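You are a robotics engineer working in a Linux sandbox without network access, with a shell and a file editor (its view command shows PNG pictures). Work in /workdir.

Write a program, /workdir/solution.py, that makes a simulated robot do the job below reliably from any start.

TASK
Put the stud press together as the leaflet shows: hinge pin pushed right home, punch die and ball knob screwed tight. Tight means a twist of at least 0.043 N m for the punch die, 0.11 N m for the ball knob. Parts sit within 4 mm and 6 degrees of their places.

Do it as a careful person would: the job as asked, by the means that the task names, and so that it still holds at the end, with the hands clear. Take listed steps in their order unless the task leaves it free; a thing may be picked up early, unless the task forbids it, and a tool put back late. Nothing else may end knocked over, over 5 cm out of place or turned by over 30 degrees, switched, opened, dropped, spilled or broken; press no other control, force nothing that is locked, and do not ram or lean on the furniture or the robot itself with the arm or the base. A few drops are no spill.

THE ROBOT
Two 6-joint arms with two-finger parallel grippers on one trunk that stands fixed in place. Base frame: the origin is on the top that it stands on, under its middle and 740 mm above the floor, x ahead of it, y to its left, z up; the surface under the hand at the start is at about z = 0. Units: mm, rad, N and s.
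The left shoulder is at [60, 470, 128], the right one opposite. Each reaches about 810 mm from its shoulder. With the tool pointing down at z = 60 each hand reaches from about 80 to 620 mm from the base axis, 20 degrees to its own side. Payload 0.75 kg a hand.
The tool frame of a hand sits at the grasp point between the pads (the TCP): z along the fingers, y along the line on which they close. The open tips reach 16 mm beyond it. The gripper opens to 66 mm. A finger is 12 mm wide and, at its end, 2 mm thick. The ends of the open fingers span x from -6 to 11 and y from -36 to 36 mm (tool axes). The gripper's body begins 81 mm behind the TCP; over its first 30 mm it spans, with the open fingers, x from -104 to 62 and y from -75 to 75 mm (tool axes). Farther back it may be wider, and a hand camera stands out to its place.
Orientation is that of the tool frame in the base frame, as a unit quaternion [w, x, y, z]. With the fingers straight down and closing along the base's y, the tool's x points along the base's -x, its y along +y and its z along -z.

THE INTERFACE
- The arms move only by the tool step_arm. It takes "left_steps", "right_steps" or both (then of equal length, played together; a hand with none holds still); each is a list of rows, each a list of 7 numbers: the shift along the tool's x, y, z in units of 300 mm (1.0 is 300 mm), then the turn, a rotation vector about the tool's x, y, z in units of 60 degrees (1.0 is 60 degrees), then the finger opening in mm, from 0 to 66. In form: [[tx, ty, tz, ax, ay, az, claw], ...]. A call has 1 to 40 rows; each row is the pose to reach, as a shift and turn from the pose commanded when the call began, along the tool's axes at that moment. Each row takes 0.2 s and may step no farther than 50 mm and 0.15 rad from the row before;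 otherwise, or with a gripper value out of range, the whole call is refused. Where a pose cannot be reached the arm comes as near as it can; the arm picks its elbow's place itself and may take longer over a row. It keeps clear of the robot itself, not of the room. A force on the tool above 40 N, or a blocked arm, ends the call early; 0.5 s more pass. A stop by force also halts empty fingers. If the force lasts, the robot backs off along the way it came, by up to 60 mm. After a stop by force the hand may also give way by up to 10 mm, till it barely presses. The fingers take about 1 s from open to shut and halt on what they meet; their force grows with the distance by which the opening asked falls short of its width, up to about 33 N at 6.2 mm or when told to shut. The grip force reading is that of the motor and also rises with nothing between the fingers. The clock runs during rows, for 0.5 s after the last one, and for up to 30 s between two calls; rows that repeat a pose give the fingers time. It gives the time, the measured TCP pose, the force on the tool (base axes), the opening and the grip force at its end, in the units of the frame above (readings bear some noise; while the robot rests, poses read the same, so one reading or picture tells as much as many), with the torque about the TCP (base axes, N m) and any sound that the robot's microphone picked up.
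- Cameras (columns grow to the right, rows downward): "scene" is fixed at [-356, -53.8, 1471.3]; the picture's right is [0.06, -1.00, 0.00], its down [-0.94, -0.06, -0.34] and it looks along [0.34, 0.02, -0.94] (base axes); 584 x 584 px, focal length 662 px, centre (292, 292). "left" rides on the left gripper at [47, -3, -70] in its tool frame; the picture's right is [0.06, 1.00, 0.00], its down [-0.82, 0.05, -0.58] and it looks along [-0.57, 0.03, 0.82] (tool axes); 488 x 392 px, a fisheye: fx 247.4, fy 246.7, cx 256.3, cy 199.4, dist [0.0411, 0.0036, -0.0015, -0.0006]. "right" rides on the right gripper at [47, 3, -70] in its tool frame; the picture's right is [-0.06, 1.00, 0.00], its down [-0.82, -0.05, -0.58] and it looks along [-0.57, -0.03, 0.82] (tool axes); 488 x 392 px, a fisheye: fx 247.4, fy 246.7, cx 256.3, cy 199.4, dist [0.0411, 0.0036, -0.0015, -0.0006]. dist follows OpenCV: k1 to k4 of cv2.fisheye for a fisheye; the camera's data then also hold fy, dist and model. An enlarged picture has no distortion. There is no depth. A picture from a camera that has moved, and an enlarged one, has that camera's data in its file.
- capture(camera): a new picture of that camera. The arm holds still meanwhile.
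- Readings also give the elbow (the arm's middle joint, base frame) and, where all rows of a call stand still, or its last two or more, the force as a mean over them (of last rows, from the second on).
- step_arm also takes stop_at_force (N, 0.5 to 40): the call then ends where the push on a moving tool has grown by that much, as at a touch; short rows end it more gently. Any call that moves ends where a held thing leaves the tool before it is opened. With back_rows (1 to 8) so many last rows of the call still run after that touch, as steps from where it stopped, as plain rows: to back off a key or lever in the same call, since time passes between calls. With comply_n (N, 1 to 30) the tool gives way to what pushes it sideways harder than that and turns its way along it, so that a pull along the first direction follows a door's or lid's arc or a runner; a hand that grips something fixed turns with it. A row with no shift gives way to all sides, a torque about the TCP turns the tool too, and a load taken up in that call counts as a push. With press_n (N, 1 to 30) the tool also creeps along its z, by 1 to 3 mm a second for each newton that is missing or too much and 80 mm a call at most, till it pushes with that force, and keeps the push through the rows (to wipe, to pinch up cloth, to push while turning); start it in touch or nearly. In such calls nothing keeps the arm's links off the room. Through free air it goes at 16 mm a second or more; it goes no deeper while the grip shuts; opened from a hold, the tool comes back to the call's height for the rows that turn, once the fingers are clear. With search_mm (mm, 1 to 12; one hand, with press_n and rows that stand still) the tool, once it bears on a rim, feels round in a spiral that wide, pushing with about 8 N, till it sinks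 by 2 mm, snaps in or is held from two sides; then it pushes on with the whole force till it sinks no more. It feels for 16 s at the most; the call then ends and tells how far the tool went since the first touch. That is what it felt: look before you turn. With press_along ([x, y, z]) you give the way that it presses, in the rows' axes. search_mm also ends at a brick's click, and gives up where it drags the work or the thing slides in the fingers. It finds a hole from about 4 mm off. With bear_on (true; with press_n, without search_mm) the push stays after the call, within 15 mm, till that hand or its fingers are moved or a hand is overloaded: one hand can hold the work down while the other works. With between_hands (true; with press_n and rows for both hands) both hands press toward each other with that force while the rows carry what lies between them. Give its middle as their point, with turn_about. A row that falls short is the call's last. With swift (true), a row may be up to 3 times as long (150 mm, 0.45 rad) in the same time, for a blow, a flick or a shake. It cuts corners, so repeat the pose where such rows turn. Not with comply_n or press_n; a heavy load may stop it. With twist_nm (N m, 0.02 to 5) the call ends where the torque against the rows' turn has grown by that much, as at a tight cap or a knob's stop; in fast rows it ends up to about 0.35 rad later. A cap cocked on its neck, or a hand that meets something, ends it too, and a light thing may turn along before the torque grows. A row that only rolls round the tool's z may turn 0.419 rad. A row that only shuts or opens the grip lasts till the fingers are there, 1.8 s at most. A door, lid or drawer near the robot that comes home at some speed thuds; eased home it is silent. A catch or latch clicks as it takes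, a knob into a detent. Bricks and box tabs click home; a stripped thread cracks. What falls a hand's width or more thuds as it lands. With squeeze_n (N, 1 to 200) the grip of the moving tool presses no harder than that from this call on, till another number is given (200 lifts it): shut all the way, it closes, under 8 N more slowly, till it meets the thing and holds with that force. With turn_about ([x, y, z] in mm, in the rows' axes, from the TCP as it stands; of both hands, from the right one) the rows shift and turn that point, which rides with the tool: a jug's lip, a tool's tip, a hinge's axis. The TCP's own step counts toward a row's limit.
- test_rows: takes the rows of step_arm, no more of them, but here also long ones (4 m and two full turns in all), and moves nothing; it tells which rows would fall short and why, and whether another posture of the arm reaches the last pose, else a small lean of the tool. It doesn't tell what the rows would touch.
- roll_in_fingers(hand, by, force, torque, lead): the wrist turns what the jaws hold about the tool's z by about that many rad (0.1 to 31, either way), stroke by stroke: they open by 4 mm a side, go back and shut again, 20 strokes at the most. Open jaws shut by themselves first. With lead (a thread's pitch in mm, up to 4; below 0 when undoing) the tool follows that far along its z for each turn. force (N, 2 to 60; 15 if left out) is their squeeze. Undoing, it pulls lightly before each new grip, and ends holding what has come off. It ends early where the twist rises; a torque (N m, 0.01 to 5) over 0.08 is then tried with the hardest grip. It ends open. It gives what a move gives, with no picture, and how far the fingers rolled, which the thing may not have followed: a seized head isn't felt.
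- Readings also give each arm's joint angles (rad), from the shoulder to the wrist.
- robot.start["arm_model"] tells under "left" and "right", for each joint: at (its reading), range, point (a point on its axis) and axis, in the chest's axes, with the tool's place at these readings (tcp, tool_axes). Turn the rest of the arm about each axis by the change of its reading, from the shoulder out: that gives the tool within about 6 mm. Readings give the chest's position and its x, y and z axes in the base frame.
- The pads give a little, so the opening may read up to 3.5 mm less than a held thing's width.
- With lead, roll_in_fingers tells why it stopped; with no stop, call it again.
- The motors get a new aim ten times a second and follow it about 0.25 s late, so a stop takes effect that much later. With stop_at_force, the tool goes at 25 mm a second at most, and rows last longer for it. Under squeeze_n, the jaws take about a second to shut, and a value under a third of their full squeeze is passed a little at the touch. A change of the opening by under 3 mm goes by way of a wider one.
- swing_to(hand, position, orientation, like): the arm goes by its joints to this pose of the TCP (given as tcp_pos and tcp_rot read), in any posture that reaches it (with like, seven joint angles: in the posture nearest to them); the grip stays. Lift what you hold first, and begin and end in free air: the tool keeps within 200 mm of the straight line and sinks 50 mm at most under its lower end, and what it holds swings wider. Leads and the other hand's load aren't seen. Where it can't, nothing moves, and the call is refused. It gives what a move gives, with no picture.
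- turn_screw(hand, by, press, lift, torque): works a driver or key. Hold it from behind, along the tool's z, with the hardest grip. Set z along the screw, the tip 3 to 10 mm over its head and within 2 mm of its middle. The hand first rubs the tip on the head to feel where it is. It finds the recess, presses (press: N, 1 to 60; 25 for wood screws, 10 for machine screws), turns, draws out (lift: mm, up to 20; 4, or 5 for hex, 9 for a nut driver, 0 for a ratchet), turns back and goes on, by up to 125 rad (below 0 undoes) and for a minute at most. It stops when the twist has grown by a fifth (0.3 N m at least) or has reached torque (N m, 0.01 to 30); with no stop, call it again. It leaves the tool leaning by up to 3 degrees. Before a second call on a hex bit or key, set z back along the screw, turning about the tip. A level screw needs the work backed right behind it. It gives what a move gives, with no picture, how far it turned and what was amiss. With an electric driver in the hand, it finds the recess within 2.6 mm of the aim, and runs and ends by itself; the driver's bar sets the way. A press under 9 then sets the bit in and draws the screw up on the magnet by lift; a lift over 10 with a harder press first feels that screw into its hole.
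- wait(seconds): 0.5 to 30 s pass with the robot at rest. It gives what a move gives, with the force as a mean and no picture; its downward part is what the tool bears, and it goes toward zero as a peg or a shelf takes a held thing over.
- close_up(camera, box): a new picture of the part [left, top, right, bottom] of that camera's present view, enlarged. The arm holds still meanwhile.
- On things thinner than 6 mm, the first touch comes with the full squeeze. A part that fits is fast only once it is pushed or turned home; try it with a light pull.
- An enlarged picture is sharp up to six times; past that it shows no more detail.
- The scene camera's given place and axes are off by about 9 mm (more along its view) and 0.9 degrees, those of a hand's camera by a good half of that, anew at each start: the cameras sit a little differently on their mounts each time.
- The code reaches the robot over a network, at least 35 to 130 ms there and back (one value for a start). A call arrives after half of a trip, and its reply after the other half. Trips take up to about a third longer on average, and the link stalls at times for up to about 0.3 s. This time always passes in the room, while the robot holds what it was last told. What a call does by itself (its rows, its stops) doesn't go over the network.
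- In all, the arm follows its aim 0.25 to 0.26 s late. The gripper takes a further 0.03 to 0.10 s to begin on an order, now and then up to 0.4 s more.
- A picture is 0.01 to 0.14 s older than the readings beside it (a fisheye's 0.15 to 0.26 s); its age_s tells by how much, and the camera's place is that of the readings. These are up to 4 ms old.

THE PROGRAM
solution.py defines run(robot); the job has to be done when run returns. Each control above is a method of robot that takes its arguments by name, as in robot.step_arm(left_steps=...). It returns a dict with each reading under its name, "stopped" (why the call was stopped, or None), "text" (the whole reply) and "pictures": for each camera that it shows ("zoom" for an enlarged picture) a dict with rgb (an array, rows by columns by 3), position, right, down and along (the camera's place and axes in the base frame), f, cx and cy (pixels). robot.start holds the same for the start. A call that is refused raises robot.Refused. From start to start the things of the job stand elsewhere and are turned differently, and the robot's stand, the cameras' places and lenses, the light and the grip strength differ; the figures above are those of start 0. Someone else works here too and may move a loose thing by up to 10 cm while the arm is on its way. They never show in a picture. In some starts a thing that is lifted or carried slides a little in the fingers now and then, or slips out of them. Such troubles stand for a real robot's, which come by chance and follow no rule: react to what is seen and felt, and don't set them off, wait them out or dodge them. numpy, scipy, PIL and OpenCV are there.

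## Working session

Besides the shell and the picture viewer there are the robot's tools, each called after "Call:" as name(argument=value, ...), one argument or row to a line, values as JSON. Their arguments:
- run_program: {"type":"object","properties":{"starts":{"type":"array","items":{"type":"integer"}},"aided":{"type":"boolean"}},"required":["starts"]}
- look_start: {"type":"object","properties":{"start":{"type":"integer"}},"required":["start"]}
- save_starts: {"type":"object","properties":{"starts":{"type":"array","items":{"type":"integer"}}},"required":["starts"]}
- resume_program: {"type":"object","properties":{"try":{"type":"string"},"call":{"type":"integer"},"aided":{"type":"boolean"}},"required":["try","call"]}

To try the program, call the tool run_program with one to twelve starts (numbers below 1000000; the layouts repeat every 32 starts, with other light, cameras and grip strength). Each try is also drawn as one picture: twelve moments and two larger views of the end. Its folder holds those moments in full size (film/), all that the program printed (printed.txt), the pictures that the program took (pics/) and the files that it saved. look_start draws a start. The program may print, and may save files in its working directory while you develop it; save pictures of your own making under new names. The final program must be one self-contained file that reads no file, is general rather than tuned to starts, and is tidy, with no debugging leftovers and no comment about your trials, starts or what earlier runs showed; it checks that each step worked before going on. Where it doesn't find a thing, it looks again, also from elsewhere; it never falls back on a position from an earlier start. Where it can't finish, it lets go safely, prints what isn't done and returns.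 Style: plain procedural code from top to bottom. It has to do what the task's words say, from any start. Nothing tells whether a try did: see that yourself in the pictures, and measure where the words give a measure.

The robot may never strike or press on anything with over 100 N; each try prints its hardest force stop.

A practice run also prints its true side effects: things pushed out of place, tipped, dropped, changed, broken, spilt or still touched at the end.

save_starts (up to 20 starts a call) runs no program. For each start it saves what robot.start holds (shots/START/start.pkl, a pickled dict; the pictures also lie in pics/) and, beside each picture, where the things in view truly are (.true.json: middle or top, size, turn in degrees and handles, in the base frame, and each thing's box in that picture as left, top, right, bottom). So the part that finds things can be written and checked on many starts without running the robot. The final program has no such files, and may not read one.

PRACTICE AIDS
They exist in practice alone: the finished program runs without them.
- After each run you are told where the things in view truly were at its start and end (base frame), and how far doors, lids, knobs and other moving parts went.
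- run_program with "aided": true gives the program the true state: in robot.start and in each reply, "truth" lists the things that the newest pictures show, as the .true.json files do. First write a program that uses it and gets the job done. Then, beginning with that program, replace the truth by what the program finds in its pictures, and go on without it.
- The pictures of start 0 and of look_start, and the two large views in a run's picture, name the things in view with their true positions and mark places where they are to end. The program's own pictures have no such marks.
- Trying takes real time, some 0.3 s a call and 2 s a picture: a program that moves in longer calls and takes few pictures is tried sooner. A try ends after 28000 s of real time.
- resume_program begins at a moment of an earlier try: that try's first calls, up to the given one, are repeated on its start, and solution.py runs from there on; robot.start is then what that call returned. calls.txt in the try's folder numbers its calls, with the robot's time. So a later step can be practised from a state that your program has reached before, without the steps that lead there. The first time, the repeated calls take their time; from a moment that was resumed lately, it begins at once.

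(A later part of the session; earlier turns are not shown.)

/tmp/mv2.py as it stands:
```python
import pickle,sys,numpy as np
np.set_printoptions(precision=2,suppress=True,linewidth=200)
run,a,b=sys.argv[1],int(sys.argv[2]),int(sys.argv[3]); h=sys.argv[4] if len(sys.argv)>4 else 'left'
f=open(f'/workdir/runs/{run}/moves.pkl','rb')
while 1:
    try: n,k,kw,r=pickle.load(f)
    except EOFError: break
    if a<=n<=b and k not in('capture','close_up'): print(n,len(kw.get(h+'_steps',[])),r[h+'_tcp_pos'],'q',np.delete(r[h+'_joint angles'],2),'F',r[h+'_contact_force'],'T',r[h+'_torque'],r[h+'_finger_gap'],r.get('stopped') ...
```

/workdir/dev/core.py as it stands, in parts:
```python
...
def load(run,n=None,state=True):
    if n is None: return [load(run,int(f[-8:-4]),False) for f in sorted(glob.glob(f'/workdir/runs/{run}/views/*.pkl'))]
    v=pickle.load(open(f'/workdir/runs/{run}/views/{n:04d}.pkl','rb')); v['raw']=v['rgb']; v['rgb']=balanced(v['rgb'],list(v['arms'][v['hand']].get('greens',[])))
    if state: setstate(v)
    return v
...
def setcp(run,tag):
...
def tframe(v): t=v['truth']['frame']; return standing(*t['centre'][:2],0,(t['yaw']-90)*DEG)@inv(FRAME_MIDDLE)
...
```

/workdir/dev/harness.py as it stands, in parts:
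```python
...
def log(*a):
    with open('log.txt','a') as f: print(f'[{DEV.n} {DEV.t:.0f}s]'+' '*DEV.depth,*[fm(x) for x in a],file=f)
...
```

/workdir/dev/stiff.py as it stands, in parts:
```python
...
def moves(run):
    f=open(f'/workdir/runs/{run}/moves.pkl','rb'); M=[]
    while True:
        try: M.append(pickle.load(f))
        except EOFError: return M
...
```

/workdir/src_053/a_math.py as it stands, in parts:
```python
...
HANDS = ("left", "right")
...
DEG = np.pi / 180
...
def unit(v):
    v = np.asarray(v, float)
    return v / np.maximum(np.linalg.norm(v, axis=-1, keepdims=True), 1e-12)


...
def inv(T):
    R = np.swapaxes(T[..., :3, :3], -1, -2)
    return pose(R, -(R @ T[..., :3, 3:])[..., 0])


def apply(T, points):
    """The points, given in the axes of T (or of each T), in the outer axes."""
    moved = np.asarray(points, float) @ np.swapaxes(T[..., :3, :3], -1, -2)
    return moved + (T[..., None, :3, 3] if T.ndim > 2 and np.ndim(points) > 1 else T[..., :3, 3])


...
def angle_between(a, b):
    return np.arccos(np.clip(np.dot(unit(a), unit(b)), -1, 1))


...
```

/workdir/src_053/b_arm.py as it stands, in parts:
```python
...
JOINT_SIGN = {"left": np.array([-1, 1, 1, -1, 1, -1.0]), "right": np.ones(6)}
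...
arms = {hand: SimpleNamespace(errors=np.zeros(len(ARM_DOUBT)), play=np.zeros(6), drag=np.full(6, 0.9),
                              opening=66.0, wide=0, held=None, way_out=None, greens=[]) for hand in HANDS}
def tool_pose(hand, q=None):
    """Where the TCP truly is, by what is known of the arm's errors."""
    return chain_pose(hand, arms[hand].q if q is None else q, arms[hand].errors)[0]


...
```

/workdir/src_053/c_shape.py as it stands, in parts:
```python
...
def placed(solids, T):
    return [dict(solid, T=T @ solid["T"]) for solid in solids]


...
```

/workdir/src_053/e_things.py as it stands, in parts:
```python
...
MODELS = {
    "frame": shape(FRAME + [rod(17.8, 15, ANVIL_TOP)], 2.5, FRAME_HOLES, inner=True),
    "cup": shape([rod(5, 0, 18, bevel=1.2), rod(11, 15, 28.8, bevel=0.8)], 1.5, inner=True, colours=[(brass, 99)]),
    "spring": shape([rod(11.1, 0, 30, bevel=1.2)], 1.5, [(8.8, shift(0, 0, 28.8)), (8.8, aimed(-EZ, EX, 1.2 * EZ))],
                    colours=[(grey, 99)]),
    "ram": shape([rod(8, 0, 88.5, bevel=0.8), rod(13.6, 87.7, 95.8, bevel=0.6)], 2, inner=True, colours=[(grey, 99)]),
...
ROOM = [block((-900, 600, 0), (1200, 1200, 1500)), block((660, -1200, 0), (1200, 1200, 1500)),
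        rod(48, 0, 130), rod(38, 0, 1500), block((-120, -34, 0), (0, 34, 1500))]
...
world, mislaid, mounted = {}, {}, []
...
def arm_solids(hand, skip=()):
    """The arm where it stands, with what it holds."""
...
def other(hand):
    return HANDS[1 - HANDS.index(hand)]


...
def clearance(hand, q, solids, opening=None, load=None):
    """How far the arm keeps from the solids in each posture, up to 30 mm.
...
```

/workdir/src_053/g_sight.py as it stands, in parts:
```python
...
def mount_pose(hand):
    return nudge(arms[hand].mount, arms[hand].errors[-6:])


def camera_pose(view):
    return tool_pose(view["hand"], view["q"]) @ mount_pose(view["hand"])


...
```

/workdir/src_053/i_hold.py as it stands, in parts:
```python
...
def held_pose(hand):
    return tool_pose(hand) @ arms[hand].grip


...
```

View /tmp/m.png

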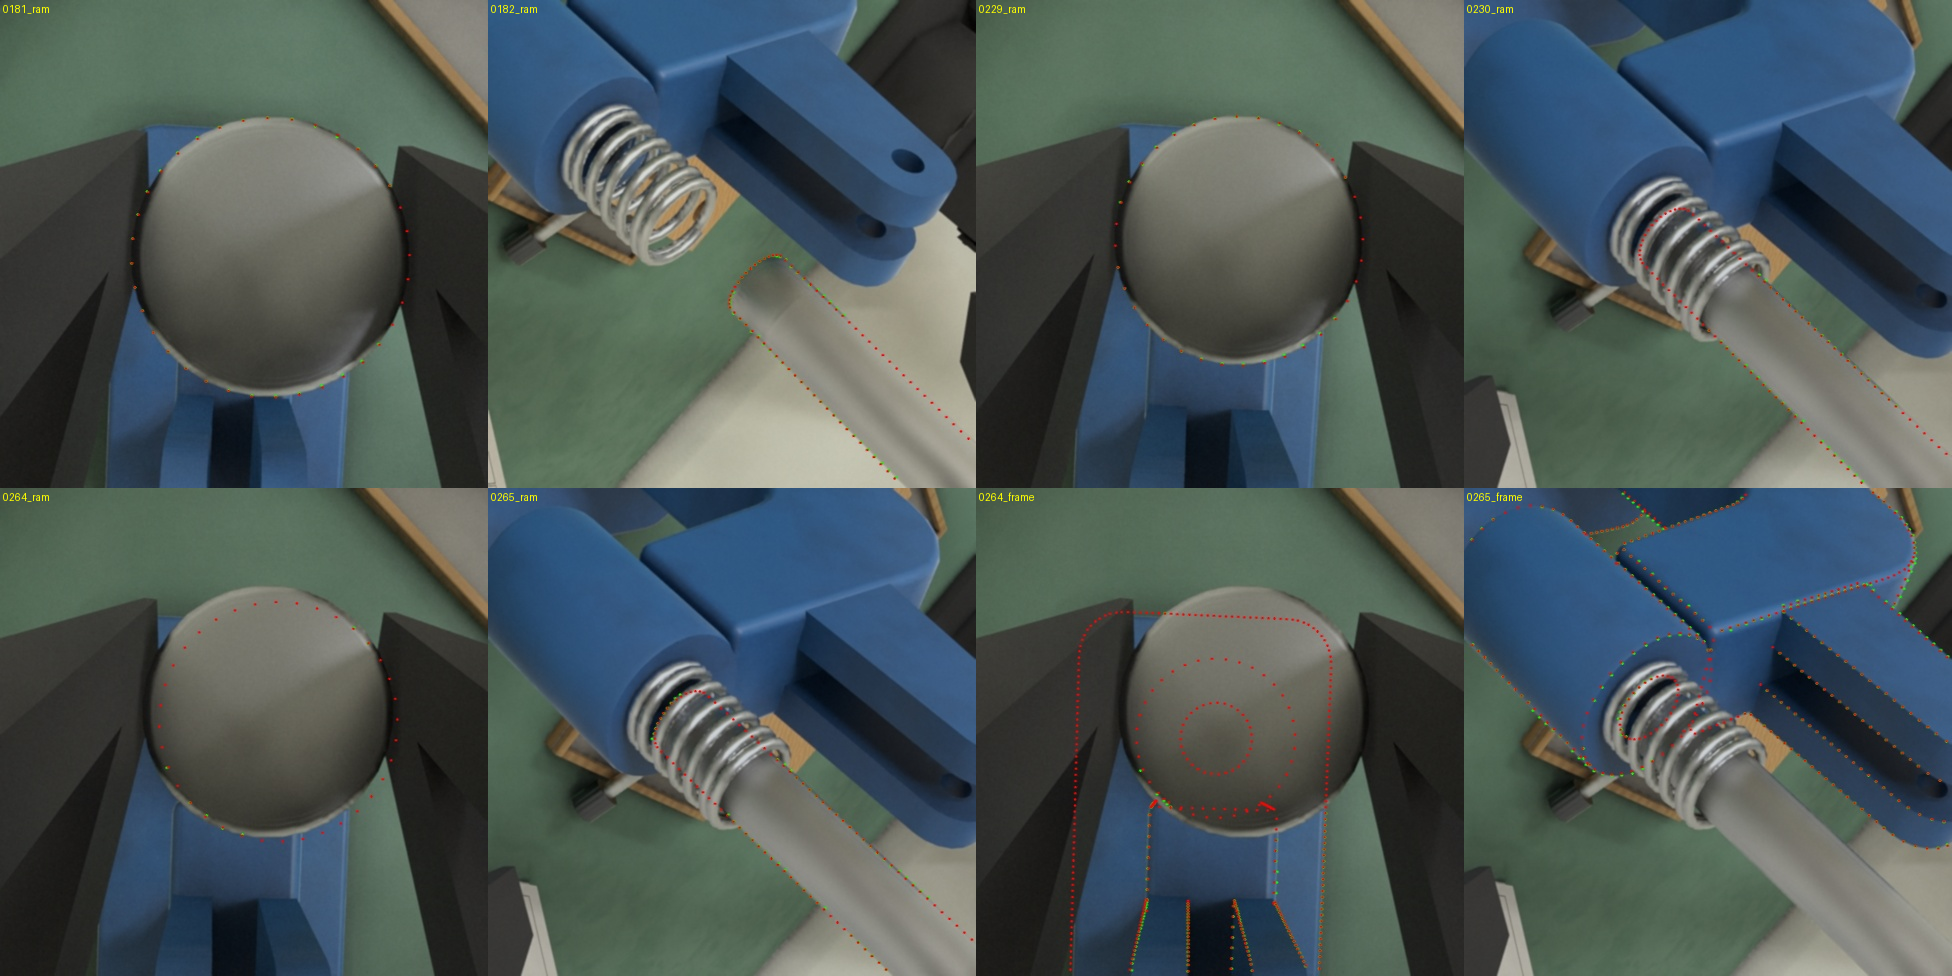

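```bash
cd /workdir; cat > /tmp/rl.py <<'E'
exec(open('/workdir/dev/core.py').read())
import re
for d in sorted(glob.glob('/workdir/runs/05[0-3]_start*')):
    run=os.path.basename(d); L=open(d+'/log.txt').read().split('\n')
    segs=[];cur=None
    for l in L:
        if '>> thread_in left 87.7' in l: cur=dict(n=int(l[1:].split()[0]),a=0,b=0,k='a'); segs.append(cur)
        elif '>> thread_in left 57.7' in l and cur: cur['k']='b'
        elif ' probe [' in l and 'ram aside' in l and cur: cur[cur['k']]+=1; cur['last']=int(l[1:].split()[0])
    for s in segs:
        try: v=load(run,s['n']+2)
        except Exception: continue
        T=tool_pose('left'); cam=T@mount_pose('left'); P=held_pose('left')
        head=apply(P,(0,0,92)); ang=angle_between(cam[:3,3]-head,P[:3,2])/DEG
        Fi=inv(world['frame']); w=camera_pose(v)[:3,3]-head
        errs=[]
        for f in sorted(glob.glob(d+'/views/*.pkl')):
            n=int(f[-8:-4])
            if s['n']+3<n<=s.get('last',0):
                u=load(run,n)
                if u['hand']=='right' and arms['left'].held=='ram' and 'ram' in u['truth']:
                    errs.append(apply(inv(tframe(u)),u['truth']['ram']['centre'])-apply(inv(world['frame'])@held_pose('left'),(0,0,47.9)))
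        print(run,'cam angle %3.0f'%ang,'tool z',(Fi[:3,:3]@T[:3,2]).round(1),'watch.y %.2f'%abs(unit(w[:2])@T[:2,1]),'probes',s['a'],s['b'],'err',np.mean(errs,0).round(1) if errs else '')
E
python3 /tmp/rl.py | sort -k4,4n
```

```text
050_start44 cam angle   1 tool z [ 0.5 -0.  -0.9] watch.y 0.48 probes 0 0 err 
053_start20 cam angle   3 tool z [ 0.5 -0.  -0.9] watch.y 0.71 probes 2 10 err [ 1.2 -0.9  2.5]
053_start20 cam angle   3 tool z [ 0.5 -0.  -0.9] watch.y 0.93 probes 0 0 err 
051_start77 cam angle   4 tool z [ 0.5 -0.  -0.9] watch.y 0.98 probes 2 2 err [-0.4  0.2  1. ]
052_start109 cam angle   4 tool z [ 0.5 -0.  -0.9] watch.y 0.93 probes 1 4 err [-0.4  0.9  1.3]
053_start18 cam angle   4 tool z [ 0.5  0.  -0.9] watch.y 0.36 probes 1 2 err [-1.6  0.7 -0.2]
053_start19 cam angle   4 tool z [ 0.5  0.  -0.9] watch.y 0.85 probes 1 1 err [ 0.5 -0.1  0.3]
053_start25 cam angle   5 tool z [ 0.5 -0.  -0.9] watch.y 0.60 probes 1 1 err [ 0.3 -0.   1. ]
050_start38 cam angle  12 tool z [ 0.7  0.  -0.7] watch.y 0.78 probes 0 0 err 
050_start38 cam angle  12 tool z [ 0.7 -0.  -0.7] watch.y 0.44 probes 0 0 err 
050_start38 cam angle  12 tool z [ 0.7 -0.  -0.7] watch.y 0.60 probes 0 0 err 
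051_start65 cam angle  14 tool z [ 0.7  0.  -0.7] watch.y 0.81 probes 1 2 err [ 0.4  0.5 -0.1]
051_start70 cam angle  14 tool z [ 0.7  0.  -0.7] watch.y 0.70 probes 1 1 err [ 0.5 -1.2  1.4]
052_start102 cam angle  14 tool z [ 0.7 -0.  -0.7] watch.y 0.63 probes 1 1 err [ 0.5 -0.3  1. ]
050_start36 cam angle  15 tool z [ 0.7 -0.  -0.7] watch.y 0.49 probes 0 0 err 
051_start68 cam angle  15 tool z [ 0.7 -0.  -0.7] watch.y 0.67 probes 1 1 err [ 0.3  0.4 -0.2]
052_start105 cam angle  57 tool z [ 0.5 -0.  -0.9] watch.y 0.56 probes 2 1 err [ 0.6 -0.2 -0.7]
053_start21 cam angle  57 tool z [ 0.5 -0.  -0.9] watch.y 0.53 probes 1 1 err [ 0.9  0.2 -0.4]
050_start14 cam angle  59 tool z [ 0.5  0.  -0.9] watch.y 0.03 probes 0 0 err 
050_start34 cam angle  59 tool z [ 0.5  0.  -0.9] watch.y 0.23 probes 0 0 err 
051_start72 cam angle  59 tool z [ 0.5 -0.  -0.9] watch.y 0.25 probes 1 1 err [ 0.4  0.1 -0.9]
052_start96 cam angle  59 tool z [ 0.5 -0.  -0.9] watch.y 0.48 probes 1 2 err [-0.2 -0.1 -0.8]
052_start98 cam angle  59 tool z [ 0.5 -0.  -0.9] watch.y 0.67 probes 1 1 err [ 0.5 -0.7  0.2]
053_start16 cam angle  59 tool z [ 0.5  0.  -0.9] watch.y 0.61 probes 0 0 err 
051_start71 cam angle  60 tool z [ 0.5 -0.  -0.9] watch.y 0.68 probes 2 1 err [0.5 0.1 0.2]
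053_start24 cam angle  60 tool z [ 0.5 -0.  -0.9] watch.y 0.60 probes 2 1 err [ 0.9 -0.4 -0.2]
050_start3 cam angle  61 tool z [ 0.5 -0.  -0.9] watch.y 0.27 probes 0 0 err 
050_start47 cam angle  61 tool z [ 0.5  0.  -0.9] watch.y 0.43 probes 0 0 err 
051_start67 cam angle  61 tool z [ 0.5  0.  -0.9] watch.y 0.43 probes 1 1 err [ 0.7  0.8 -0.6]
052_start108 cam angle  61 tool z [ 0.5 -0.  -0.9] watch.y 0.51 probes 1 1 err [ 0.5  0.7 -1. ]
050_start42 cam angle  62 tool z [ 0.5 -0.  -0.9] watch.y 0.83 probes 0 0 err 
051_start64 cam angle  62 tool z [ 0.5 -0.  -0.9] watch.y 0.26 probes 1 1 err [ 0.8 -0.3 -1.1]
051_start74 cam angle  62 tool z [ 0.5 -0.  -0.9] watch.y 0.62 probes 1 1 err [ 0.7 -0.4 -0.8]
051_start75 cam angle  62 tool z [ 0.5 -0.  -0.9] watch.y 0.57 probes 1 1 err [ 0.9  1.2 -1. ]
052_start110 cam angle  62 tool z [ 0.5 -0.  -0.9] watch.y 0.36 probes 5 1 err [ 1.  -0.7 -0.7]
053_start17 cam angle  62 tool z [ 0.5  0.  -0.9] watch.y 0.18 probes 1 2 err [-1.6 -0.2 -0.4]
053_start23 cam angle  62 tool z [ 0.5 -0.  -0.9] watch.y 0.38 probes 1 1 err [ 1.7  0.3 -0.3]
053_start26 cam angle  62 tool z [ 0.5 -0.  -0.9] watch.y 0.40 probes 1 1 err [ 1.2  0.8 -1. ]
050_start0 cam angle  63 tool z [ 0.5 -0.  -0.9] watch.y 0.72 probes 0 0 err 
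050_start11 cam angle  63 tool z [ 0.5  0.  -0.9] watch.y 0.32 probes 0 0 err 
050_start33 cam angle  63 tool z [ 0.5  0.  -0.9] watch.y 0.59 probes 0 0 err 
052_start111 cam angle  63 tool z [ 0.5  0.  -0.9] watch.y 0.70 probes 1 1 err [ 0.6 -0.6 -0.7]
050_start5 cam angle  64 tool z [ 0.5  0.  -0.9] watch.y 0.79 probes 0 0 err 
053_start27 cam angle  64 tool z [ 0.5  0.  -0.9] watch.y 0.46 probes 1 1 err [ 0.8 -0.1 -0.3]
053_start22 cam angle  65 tool z [ 0.5  0.  -0.9] watch.y 0.42 probes 2 1 err [-0.7  0.1  0.4]
051_start73 cam angle  67 tool z [ 0.5  0.  -0.9] watch.y 0.33 probes 1 1 err [ 0.9  0.2 -1.4]
053_start16 cam angle  74 tool z [-0.  -0.7 -0.7] watch.y 0.66 probes 1 12 err [-0.1  0.1  0.5]
053_start16 cam angle  88 tool z [-0.  -0.9 -0.5] watch.y 0.87 probes 2 1 err [-0.4  1.  -0.9]
```

```bash
cd /workdir; cat src/k_fetch.py; sed -n '/^def edge_terms/,$p' src/d_image.py
```

```text
# ---------------------------------------------------------------- fetching the parts

# From how high, in degrees, some parts are best seen at their places.
VIEW_RISE = {"spring": (35, 55), "punch": (5, 30)}

# Where the lever may pass from hand to hand, and how the left hand then holds it.
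MEETINGS = pose(p=[(260, -130, 330), (220, -170, 310), (290, -90, 340)])
EDGE_GRASPS = grasps_at([aimed(EY, side * EX, (54, 0, 0)) for side in (-1, 1)], 10, (0,), (24,))


def off_place(name, T):
    """How far a part at T is from its place: sideways, along its way there, and in tilt."""
    T = inv(place_of(name)) @ T
    if name == "lever":
        return norm(T[[0, 2], 3]), T[1, 3], norm(rotvec(T))
    return norm(T[:2, 3]), T[2, 3], np.arccos(np.clip(T[2, 2], -1, 1))


def in_place(name, short=2.5):
    """Tells whether a part was last seen at its place, or at most so far short of it."""
    aside, gap, tilt = off_place(name, world[name]) if name in world else (np.inf,) * 3
    return aside < {"spring": 4, "pin": 4, "knob": 7}.get(name, 2.5) and -3.5 < gap < short and tilt < 6 * DEG


def inspect(name, T):
    """Looks closely for a part at its place or on its way in near T. Notes its pose, and tells whether it was there."""
    hand = PARTS[name].hand
    park(other(hand))
    views = two_views(hand, name, place_of(name), 25, VIEW_RISE.get(name, (15, 60)))
    anchors, place, gap = anchors_for(name, views), place_of(name), np.clip(off_place(name, T)[1], 0, 40)
    span, gap, tilt = (8, max(gap, 9), 0.002) if name == "knob" else (4, gap, 0.03)
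    doubt, shifts = np.diag([2.5] * 3 + [tilt] * 3) ** 2, grid(span, 1.3, place, (-1, 0, 1) if name == "pin" else range(-3, 4))
    sways = SWAYS if name == "lever" else SWAYS[:1]
    fits = [home_in(name, views, place @ drawn_back(name, start) @ sways, shifts, doubt, *anchors)
            for start in (np.arange(0, gap + 7, 2.5) if name == "pin" else np.arange(0, gap + 4, 6))]
    T, share = max(fits, key=lambda fit: fit[1])
    if share > min(SURE[name], 0.5):
        world[name] = T
    return share > min(SURE[name], 0.5)


def locate(name):
    """Makes sure where a part is, and searches for it if it has gone."""
    T = world[name] if name in world else mislaid[name]
    aside, gap, _ = off_place(name, T)
    if aside < 20 and -15 < gap < max(PARTS[name].gaps) + 15 and inspect(name, T):
        return
    edges = MODELS[name]["edges"]
    resting_there = np.min(distance_to(obstacles([name], False), apply(T, edges[:, :3]), 30) - edges[:, 12]) < 7
    if not (resting_there and any(look_closely(name, T) for _ in range(2))):
        forget(name)
        seek(nearer_hand(T[:3, 3]), [name], T[:3, 3] * (1, 1, 0), anyhow=True)


def free_spots(name, hand, avoid):
    """Spots on the table with room round them, within reach of this hand and of the part's own."""
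    spots = np.stack(np.meshgrid(np.arange(0, 400, 15), np.arange(-400, 400, 15), 10.0), -1).reshape(-1, 3)
    room = distance_to(obstacles([name, "table"]), spots, 200)
    if len(avoid):
        room = np.minimum(room, norm(spots[:, None] - avoid[::7]).min(1))
    room -= min(MODELS[name]["radius"], 90)
    cost = 30 * ramp(room, 70, 0) ** 2
    for side in (hand, PARTS[name].hand):
        far = norm(spots[:, :2] - SHOULDER[side][:2])
        cost += 30 * ramp(far, 420, 680) ** 2 + 20 * ramp(far, 290, 150)
    chosen = []
    for i in np.argsort(cost):
        if room[i] > 15 and len(chosen) < 4 and all(norm(spots[i] - spots[k]) > 70 for k in chosen):
            chosen.append(i)
    return spots[chosen] * (1, 1, 0), cost[chosen]


def stations(name, hand, avoid=()):
    """Poses in which a part can be put down, and how hard it is to take it from each for its place."""
    yaws = turn(EZ, np.arange(0, 360, 45) * DEG)
    if name == "knob":
        rests = [(np.eye(4), 0)] + [(T @ turn(EY, tilt * DEG), tilt) for tilt in (20, 45, 90) for T in yaws[::2]]
        rests = [(moved(T, z=16), price) for T, price in rests]
    elif name in ("lever", "pin"):
        rests = [(T @ rest, 0) for rest in RESTS[name][0][:1] + FALLEN[name][:1] for T in yaws]
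    else:
        rests = [(T @ FALLEN[name][0], 10) for T in yaws] + [(RESTS[name][0][0], 0)] * (name != "cup")
    found = [(moved(T, *spot_), price + 0.3 * cost) for spot_, cost in zip(*free_spots(name, hand, avoid)) for T, price in rests]
    if name == "punch" and "ram" in mounted:
        found.append((world["ram"] @ shift(0, 0, 95.8) @ RESTS[name][0][0], -5))
    part = PARTS[name]
    usual = [grasp for grasp in part.fitting if grasp.opening == part.fitting[0].opening][::-2][:6]
    taking = [min(rate_grasp(part.hand, name, T, grasp)[0] for grasp in usual) for T, _ in found]
    return np.array([T for T, _ in found]), np.array([price for _, price in found]) + np.minimum(taking, 90)


def rate_stations(hand, name, grip, opening, places, prices):
    """The tool poses that put a part, held so, down at one of the stations, and the cost of each."""
    solids = surroundings(hand, [name, other(hand)])
    for count, rise in ((14, 0), (14, 3.5), (14, 7), (60, 3.5)):
        best = np.argsort(prices)[:count]
        tools = moved(places[best, None] @ spins_of(name) @ inv(grip), z=rise).reshape(-1, 4, 4)
        ways = np.stack([tools, moved(tools, z=25), back(tools, 40)], 1)
        cost = rate_poses(hand, ways, solids, opening, want=8, need=-1.5)
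        if np.isfinite(cost).any():
            break
    return tools, cost + 5 * rise + np.repeat(prices[best], len(spins_of(name)))


def put_down(hand, places, prices):
    """Sets the held part down at the best of the stations."""
    arm = arms[hand]
    tools, cost = rate_stations(hand, arm.held, arm.grip, arm.wide, places, prices)
    tool = tools[go_to_best(hand, moved(tools, z=25), cost)]
    arm.way_out = moved(tool, z=25)
    slide(hand, moved(tool, z=8), 6)
    settle(hand, moved(tool, z=8), 1.2, 3)
    if tool[2, 3] > 150:
        gauge(hand, [zoom(hand, held_pose(hand)[:3, 3] - 20 * EZ, 45)], 0.005)
        tool = moved(tool_pose(hand), *(places[np.argmax(places[:, 2, 3])] - held_pose(hand))[:3, 3])
        settle(hand, moved(tool, z=5), 1.0, 3)
        arm.wide = max(arm.wide, arm.width + 15)
    for _ in range(2):
        slide(hand, moved(tool, z=-1.5), 2)
        if tool_pose(hand)[2, 3] < tool[2, 3] + 1.2:
            break
    let_go(hand)


def lift(hand):
    """Lifts the held part clear; a pin that sticks in the frame is drawn out along its axis."""
    sticks = arms[hand].held == "pin" and off_place("pin", held_pose(hand))[0] < 5
    slide(hand, moved(tool_pose(hand), *32 * (place_of("pin")[:3, 2] if sticks else EZ)), 5)


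def restage(name, avoid=(), need=0.5):
    """Shifts a part to where it is easier to take, out of the way of the points to avoid. Tells whether it could."""
    T, plans = world[name], []
    for hand in HANDS:
        picks = [(*rate_grasp(hand, name, T, grasp, need=need), grasp) for grasp in PARTS[name].shifting]
        picks = sorted([pick for pick in picks if np.isfinite(pick[0])], key=lambda pick: pick[0])[:12]
        if picks:
            places, prices = stations(name, hand, avoid)
            for cost, tool, grasp in picks:
                cost += rate_stations(hand, name, grasp.grip, grasp.opening, places, prices)[1].min()
                plans.append((cost + link.dice.uniform(0, 3), hand, tool, grasp, places, prices))
    cost, hand, tool, grasp, places, prices = min(plans, key=lambda plan_: plan_[0], default=[np.inf] * 6)
    if np.isfinite(cost):
        park(other(hand))
        take(hand, name, tool, grasp)
        lift(hand)
        put_down(hand, places, prices)
        locate(name)
    return np.isfinite(cost)


def make_room(name, avoid=np.zeros((0, 3))):
    """Shifts the nearest loose neighbour of a part that the fingers cannot get at.

    Where that would not help, the fingertips wedge their way in beside the part.
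    """
    T = world[name]
    hemmed = any(np.isfinite(rate_grasp(hand, name, T, grasp, LOOSE)[0]) for grasp in PARTS[name].shifting for hand in HANDS)
    for apart, neighbour in sorted((norm((world[near] - T)[:2, 3]), near) for near in LOOSE
                                   if near in world and near not in mounted + [name]):
        if hemmed and apart < 160:
            locate(neighbour)
            if restage(neighbour, np.vstack([avoid, T[:3, 3] * (1, 1, 0) + grid(90, 6)])):
                return
    if not restage(name, avoid, -3):
        raise Setback(f"there is no way to take the {name}")


def stage(name):
    """Sees to it that a part, just located, lies where it can be taken for its place. Returns tool pose and grasp."""
    for limit in [42, 55] * (name != "lever") + [np.inf] * 3:
        cost, tool, grasp = choose_grasp(name, world[name])
        if cost < limit:
            return tool, grasp
        if not restage(name):
            if np.isfinite(cost):
                return tool, grasp
            make_room(name)
    raise Setback(f"the {name} could not be laid ready")


def pass_lever(giver, grasps, look):
    """Holds the lever out level, and lets the other hand take it by the handiest of the grasps."""
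    taker, arm = other(giver), arms[giver]
    park(taker)
    poses = (MEETINGS[:, None, None] @ SPINS[:, None] @ turn(EX, [0, np.pi]) @ shift(-87, -16, 0)).reshape(-1, 4, 4)
    costs = np.array([rate_poses(taker, approach(poses @ grasp.pose), obstacles(), grasp.opening) for grasp in grasps])
    tools = poses @ inv(arm.grip)
    best = go_to_best(giver, tools, costs.min(0) + rate_poses(giver, tools[:, None], obstacles(), load=load_of(giver)))
    settle(giver, tools[best], 2, 3)
    grasp, world["lever"] = grasps[costs[:, best].argmin()], held_pose(giver)
    tool = world["lever"] @ grasp.pose
    if look:
        take(taker, "lever", tool, grasp)
    else:
        travel(taker, back(tool, 45), opening=grasp.opening)
        close_on(taker, "lever", tool, grasp)
    arm.held, arms[taker].origin = None, arm.origin
    let_go(giver)


def turn_lever_over():
    """The left hand takes the lever from the right by its edge, and gives it back with its other face up."""
    grasps = [grasp for grasp in PARTS["lever"].fitting if not wrong_face("lever", grasp) and not grasp.price]
    grasp = min(grasps, key=lambda way: rate_place("right", "lever", way.grip, way.width, (0, 28))[1].min())
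    pass_lever("right", EDGE_GRASPS, False)
    pass_lever("left", [grasp], True)
    park("left")


def fetch(name):
    """Takes up a part that has just been located, so that it can be put in its place. Tells in which hand."""
    hand = PARTS[name].hand
    tool, grasp = stage(name)
    park(other(hand))
    take(hand, name, tool, grasp)
    lift(hand)
    if wrong_face(name, grasp):
        turn_lever_over()
    return hand


def clear_hands():
    """Backs both hands out of the work, puts down what they hold and parks them."""
    for hand, arm in arms.items():
        if not arm.held:
            set_fingers(hand, max(arm.opening, arm.wide))
        withdraw(hand)
    for hand in sorted(HANDS, key=lambda side: bool(arms[side].held)):
        if arms[hand].held:
            places, prices = stations(arms[hand].held, hand)
            origin = arms[hand].origin
            if arms[hand].held != "knob" and off_place(arms[hand].held, origin)[0] > 25:
                places, prices = np.array([origin, *places]), np.append(prices.min(initial=50) - 1, prices)
            put_down(hand, places, prices)
        park(hand)
def edge_terms(view, camera, model, T, reach, screens=()):
    """How the model at T misses the picture's edges: pixels, their rate per nudge of T, sureness."""
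    eye = camera[:3, 3]
    points, along, out = contour(model, apply(inv(T), eye))
    points, along, out = apply(T, points), along @ T[:3, :3].T, out @ T[:3, :3].T
    back = inv(camera)
    uv = project(view, apply(back, points))
    keep = in_picture(view, uv) & (ray_depth(screens, eye, points) > 0.99)
    points, along, out, uv = points[keep], along[keep], out[keep], uv[keep]
    if not len(points):
        return np.zeros(0), np.zeros((0, 6)), np.zeros(0), uv
    run = project(view, apply(back, points + 0.1 * along)) - uv
    step = (project(view, apply(back, points + 0.1 * out)) - uv) / 0.1
    normal = unit(np.stack([-run[:, 1], run[:, 0]], 1))
    gain = np.sum(normal * step, 1)
    normal *= np.sign(gain)[:, None]
    miss, sure = find_edges(view, uv, normal, reach, model.get("tint"))
    rate = np.abs(gain)[:, None] * np.hstack([out, np.cross(points - T[:3, 3], out)])
    return miss, rate, sure, uv + normal * miss[:, None]


def pixels_per_mm(view, camera, point):
    return view["lens"]["f"] / norm(point - camera[:3, 3])


def fit_edges(views, cameras, screens, model, T, doubt, reaches, slack=0.01, guess=None):
    """Moves the model from T onto the edges in the views; `doubt` is the covariance of the guess (T by default).

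    Edges are sought within each of the `reaches` (mm) in turn; each camera may be off by its `slack` (mm).
    Returns the pose, the information that the edges gave and the share of the outline found.
    """
    count, guess = len(views), T if guess is None else guess
    belief = np.diag(np.append(np.zeros(6), np.repeat(np.ones(count) / slack, 3) ** 2))
    belief[:6, :6] = np.linalg.inv(doubt)
    own = np.zeros((count, 3))
    for reach in reaches:
        rows = []
        for k, (view, camera) in enumerate(zip(views, cameras)):
            scale = pixels_per_mm(view, camera, apply(T, model["middle"]))
            pixels = int(np.clip(reach * scale, 2, 24) + 0.5)
            miss, rate, sure, _ = edge_terms(view, camera, model, shift(*own[k]) @ T, pixels, screens[k])
            noise = max(0.5, pixels / 6, 0.12 * scale)
            rate = np.hstack([rate, np.kron(np.eye(count)[k], rate[:, :3])])
            trust = sure * min(1.0, 40 / max(1, sure.sum()))
            rows.append(np.column_stack([miss / noise, sure, trust, rate / noise]))
        rows = np.vstack(rows)
        miss, sure, trust, rate = *rows.T[:3], rows[:, 3:]
        pull, step = belief @ np.append(offset(T, guess), -own), np.zeros(len(belief))
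        for width in (2.5, 1.5, 1.0, 1.0):
            weight = trust / (1 + ((miss - rate @ step) / width) ** 2) ** 1.5
            known = (rate * weight[:, None]).T @ rate + belief
            step = np.linalg.solve(known, rate.T @ (weight * miss) + pull)
        T, own = nudge(T, step[:6]), own + step[6:].reshape(-1, 3)
    gained = known[:6, :6] - belief[:6, :6] - known[:6, 6:] @ np.linalg.solve(known[6:, 6:], known[6:, :6])
    found = (sure > 0.15) & (np.abs(miss - rate @ step) < 2.4)
    return T, gained, found.sum() / max(len(miss), 12)


def edge_layers(rgb, spread, heed=1.0):
    """For twelve directions of the normal, how clear an edge lies within `spread` pixels."""
    level = np.log(rgb + 25)
    gx, gy = cv2.Sobel(level, -1, 1, 0, scale=0.125), cv2.Sobel(level, -1, 0, 1, scale=0.125)
    c, s = (gx * gx - gy * gy) @ np.ones(3, np.float32), (gx * gy) @ np.full(3, 2, np.float32)
    power = np.hypot(c, s) + 1e-6
    strength = heed * np.sqrt(ramp(np.sqrt(power), 0.02, 0.16)) / power ** 3
    disc = cv2.getStructuringElement(cv2.MORPH_ELLIPSE, (2 * spread + 1,) * 2)
    layers = []
    for x, y, _ in heading(np.arange(12) * np.pi / 6).tolist():
        agreeing = np.maximum(c * x + s * y, 0)
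        layer = cv2.dilate(strength * agreeing * agreeing * agreeing, disc)
        layers.append(cv2.blur(layer, (spread // 2 * 2 + 1,) * 2))
    return np.array(layers) - 0.7 * np.mean(layers, 0)


def layer_of(normal):
    return np.round(azimuth(normal) * 12 / np.pi).astype(int) % 12
```

```bash
cd /workdir; python3 /tmp/mv2.py 053_start20 364 406; cat > /tmp/near.py <<'E'
exec(open('/workdir/dev/core.py').read())
import re,bisect
for d in sorted(glob.glob('/workdir/runs/'+sys.argv[1]+'_start*')):
    run=os.path.basename(d); setcp(run,'frame')
    L=[(int(l[1:].split()[0]),l.split('>>')[1].strip()[:14]) for l in open(d+'/log.txt') if '>> fit_' in l or '>> straight' in l or '>> set_frame' in l or '>> clear' in l]
    leaf=placed(MODELS['leaflet']['solids'],world['leaflet']); f=open(d+'/moves.pkl','rb'); out={}
    for a in arms.values(): a.held=None
    while 1:
        try: n,k,kw,r=pickle.load(f)
        except EOFError: break
        if k!='step_arm': continue
        for h in HANDS: arms[h].q=np.delete(r[h+'_joint angles'],2)*JOINT_SIGN[h]; arms[h].gap=r[h+'_finger_gap']
        h='left' if 'left_steps' in kw else 'right'
        step=[s for m,s in L if m<n][-1:] or ['look']
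        for tag,sol in (('arms',arm_solids(other(h))),('leaf',leaf),('room',ROOM[:5])):
            g=float(clearance(h,arms[h].q,sol,arms[h].gap)[0])
            if g<(8 if tag=='arms' else 4): out[tag,step[0]]=min(out.get((tag,step[0]),(99,0)),(round(g,1),n))
    print(run,out)
E
python3 /tmp/near.py 053; python3 /tmp/near.py 052;  python3 /tmp/near.py 051
```

```text
364 2 [201.6, -20.1, 255.9] q [ 1.38  0.16  1.39 -0.28  1.06 -2.54] F [-0.4, -0.4, 0.1] T [-0.14, 0.04, 0.02] 25.8 
365 4 [202.1, -19.8, 250.6] q [ 1.38  0.16  1.41 -0.29  1.03 -2.53] F [1.5, -9.9, 2.3] T [0.12, 0.06, -0.01] 25.8 
366 3 [203.5, -19.1, 243.7] q [ 1.38  0.16  1.43 -0.3   1.02 -2.52] F [-0.1, -2.3, 2.7] T [0.11, 0.05, -0.02] 25.8 
367 4 [204.7, -19.6, 235.8] q [ 1.38  0.17  1.45 -0.29  1.   -2.52] F [-0.2, 0.5, 3.1] T [0.27, -0.05, 0.02] 25.8 
368 5 [204.4, -20.2, 223.4] q [ 1.38  0.17  1.49 -0.31  0.96 -2.5 ] F [0.0, -0.4, 2.9] T [0.23, 0.07, -0.03] 25.8 
369 5 [204.7, -19.9, 211.0] q [ 1.38  0.17  1.53 -0.32  0.92 -2.49] F [0.1, -0.5, 2.5] T [0.28, -0.06, -0.04] 25.8 
370 6 [204.9, -21.0, 203.9] q [ 1.38  0.17  1.55 -0.34  0.88 -2.47] F [-1.1, 3.4, 6.2] T [0.37, -0.25, 0.11] 25.8 
371 25 [200.9, -21.9, 294.2] q [ 1.37  0.24  1.11 -0.22  1.33 -2.62] F [-2.8, 12.1, -8.6] T [-0.11, -0.04, 0.06] 25.8 
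372 0 [201.0, -21.8, 294.4] q [ 1.37  0.24  1.11 -0.22  1.33 -2.62] F [-2.1, 10.4, -7.3] T [-0.12, -0.01, 0.04] 25.8 
373 0 [201.2, -22.0, 294.7] q [ 1.37  0.24  1.11 -0.22  1.33 -2.62] F [-1.8, 8.5, -7.3] T [-0.1, -0.05, 0.07] 25.8 
374 37 [171.1, 394.0, 128.7] q [ 0.61 -0.25  2.31 -0.    1.69 -0.04] F [4.9, -4.2, -1.1] T [-0.09, -0.07, -0.09] 25.8 
375 4 [173.2, 395.5, 111.1] q [ 0.6  -0.21  2.34 -0.01  1.62 -0.04] F [2.5, 0.0, 1.6] T [-0.02, 0.11, -0.01] 25.8 
376 2 [172.1, 394.2, 110.4] q [ 0.6  -0.21  2.34 -0.01  1.62 -0.04] F [0.1, 0.3, 1.7] T [0.11, 0.02, 0.02] 25.8 
377 2 [172.9, 394.1, 109.6] q [ 0.6  -0.21  2.34 -0.01  1.61 -0.05] F [-0.3, -0.7, -0.1] T [0.05, 0.08, 0.05] 25.8 
378 5 [173.9, 394.0, 100.8] q [ 0.6  -0.19  2.36 -0.01  1.58 -0.04] F [1.2, -1.0, 1.9] T [-0.01, 0.12, -0.05] 25.8 
379 2 [174.2, 394.0, 100.6] q [ 0.6  -0.19  2.36 -0.01  1.58 -0.04] F [-0.7, 0.6, -3.0] T [-0.04, -0.09, 0.01] 25.8 
380 3 [174.2, 394.0, 100.7] q [ 0.6  -0.19  2.36 -0.01  1.58 -0.04] F [-0.4, 0.2, -1.5] T [-0.07, -0.06, 0.01] 44.1 
381 5 [191.0, 380.3, 133.6] q [ 0.61 -0.18  2.22 -0.01  1.71 -0.04] F [-5.2, 3.7, -2.0] T [-0.02, -0.12, 0.03] 44.1 
382 7 [268.0, 358.9, 301.8] q [ 0.47 -0.38  1.71  0.03  1.81 -0.01] F [-0.8, 0.2, -5.4] T [0.03, -0.12, -0.05] 44.1 
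383 11 [157.9, 147.5, 220.5] q [ 0.96 -0.32  2.06  0.62  1.11 -0.02] F [1.2, -1.3, 3.3] T [0.1, 0.04, 0.0] 44.1 
385 11 [186.1, 393.1, 150.5] q [ 0.48 -0.45  2.31  0.05  1.61 -0.05] F [3.9, -2.8, 1.6] T [-0.1, -0.04, -0.04] 65.7 
387 27 [144.2, 332.3, 102.8] q [ 1.53  0.07  2.3  -0.41  1.72 -1.05] F [-0.1, -2.2, 2.5] T [0.07, -0.01, 0.04] 65.7 
389 26 [191.3, 382.1, 138.6] q [ 0.6  -0.25  2.24 -0.01  1.68 -0.06] F [-4.3, 3.9, -2.2] T [0.14, 0.02, 0.01] 44.1 
391 4 [176.4, 390.7, 103.7] q [ 0.6  -0.24  2.37 -0.    1.55 -0.07] F [1.4, -0.7, 2.5] T [0.11, 0.07, 0.0] 44.1 
392 3 [173.6, 394.1, 96.3] q [ 0.6  -0.24  2.4  -0.01  1.51 -0.05] F [3.8, -3.3, -0.2] T [0.02, 0.09, -0.06] 44.1 
393 2 [173.7, 394.5, 96.2] q [ 0.6  -0.24  2.4  -0.01  1.51 -0.05] F [2.2, -2.8, 2.5] T [-0.13, 0.03, 0.01] 25.8 
394 7 [174.0, 394.9, 127.4] q [ 0.6  -0.3   2.33 -0.01  1.64 -0.06] F [-1.0, 0.3, -6.4] T [-0.08, -0.07, 0.08] 25.8 
395 34 [198.7, -19.4, 300.1] q [ 1.38  0.24  1.1  -0.22  1.35 -2.63] F [-2.0, 10.7, -8.5] T [-0.09, 0.05, 0.04] 25.8 
396 0 [198.6, -19.8, 300.5] q [ 1.38  0.24  1.1  -0.22  1.35 -2.63] F [-0.5, 5.0, -5.1] T [-0.03, -0.03, 0.09] 25.8 
399 1 [200.4, -20.2, 300.8] q [ 1.38  0.24  1.1  -0.22  1.34 -2.62] F [-2.3, 8.2, -5.9] T [0.12, 0.06, -0.07] 25.8 
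400 0 [201.1, -20.2, 301.1] q [ 1.37  0.24  1.1  -0.22  1.34 -2.62] F [-2.0, 7.1, -5.8] T [0.04, 0.07, -0.02] 25.8 
401 0 [201.4, -20.4, 301.4] q [ 1.37  0.24  1.1  -0.22  1.34 -2.62] F [-2.4, 6.3, -4.8] T [0.05, 0.03, -0.05] 25.8 
402 34 [174.1, 392.6, 117.7] q [ 0.6  -0.28  2.35 -0.    1.6  -0.06] F [5.0, -3.0, -0.9] T [0.07, 0.09, -0.07] 25.8 
403 4 [172.8, 393.3, 99.0] q [ 0.6  -0.25  2.39 -0.    1.53 -0.05] F [1.7, 0.4, 1.6] T [0.03, 0.13, -0.04] 25.8 
404 5 [171.8, 393.5, 95.8] q [ 0.61 -0.24  2.39 -0.01  1.52 -0.05] F [0.5, 1.5, 26.9] T [-0.06, 0.2, 0.0] 25.8 
405 3 [172.6, 394.6, 95.9] q [ 0.61 -0.24  2.39 -0.01  1.52 -0.04] F [1.2, 0.4, 2.5] T [-0.07, -0.12, -0.03] 25.8 stopped in row 3 (left hand): the force on the tool passed its limit at 40 N (the readings are from after the stop); the commanded pose is now the measured one
406 2 [172.5, 394.6, 95.9] q [ 0.61 -0.24  2.39 -0.01  1.52 -0.04] F [1.0, 0.2, 1.1] T [0.01, -0.01, -0.05] 25.8 
053_start16 {('arms', 'fit_ram'): (-27.0, 325)}
053_start17 {('leaf', 'fit_punch'): (-6.0, 434)}
053_start18 {('leaf', 'fit_punch'): (-9.7, 432)}
053_start19 {}
053_start20 {}
053_start21 {('room', 'fit_lever'): (2.3, 460)}
053_start22 {('leaf', 'fit_punch'): (1.2, 332), ('room', 'fit_lever'): (-12.0, 438)}
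053_start23 {('room', 'fit_punch'): (2.8, 263)}
053_start24 {}
053_start25 {('leaf', 'fit_punch'): (-8.8, 339), ('room', 'fit_knob'): (2.3, 485)}
053_start26 {}
053_start27 {}
052_start101 {}
052_start102 {('leaf', 'fit_punch'): (3.5, 378), ('arms', 'fit_punch'): (7.6, 422)}
052_start104 {}
052_start105 {('leaf', 'fit_cup'): (-3.3, 117), ('room', 'fit_lever'): (-6.0, 579), ('room', 'clear_hands'): (-1.8, 552), ('leaf', 'fit_knob'): (2.4, 790)}
052_start107 {}
052_start108 {('leaf', 'fit_punch'): (1.7, 758), ('leaf', 'fit_lever'): (-6.9, 830), ('leaf', 'clear_hands'): (-5.7, 831)}
052_start109 {('leaf', 'fit_spring'): (2.9, 280)}
052_start110 {('leaf', 'fit_punch'): (-4.1, 767)}
052_start111 {}
052_start96 {('leaf', 'fit_cup'): (-4.2, 185), ('leaf', 'fit_knob'): (1.7, 699)}
052_start98 {('leaf', 'fit_punch'): (2.2, 423)}
052_start99 {}
051_start64 {('leaf', 'fit_cup'): (-7.8, 196)}
051_start65 {('leaf', 'fit_punch'): (-1.4, 383), ('room', 'fit_knob'): (3.7, 524)}
051_start66 {}
051_start67 {}
051_start68 {('room', 'fit_lever'): (-10.3, 343)}
051_start70 {}
051_start71 {('leaf', 'fit_punch'): (-2.5, 361), ('room', 'fit_knob'): (1.0, 615)}
051_start72 {('room', 'fit_lever'): (2.4, 466), ('room', 'fit_knob'): (2.5, 498)}
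051_start73 {('room', 'set_frame'): (-2.3, 77), ('leaf', 'fit_cup'): (-5.2, 149), ('room', 'fit_lever'): (-0.3, 442)}
051_start74 {('leaf', 'fit_lever'): (1.0, 380)}
051_start75 {('leaf', 'fit_punch'): (-7.1, 362)}
051_start77 {('arms', 'fit_ram'): (6.4, 247)}
```

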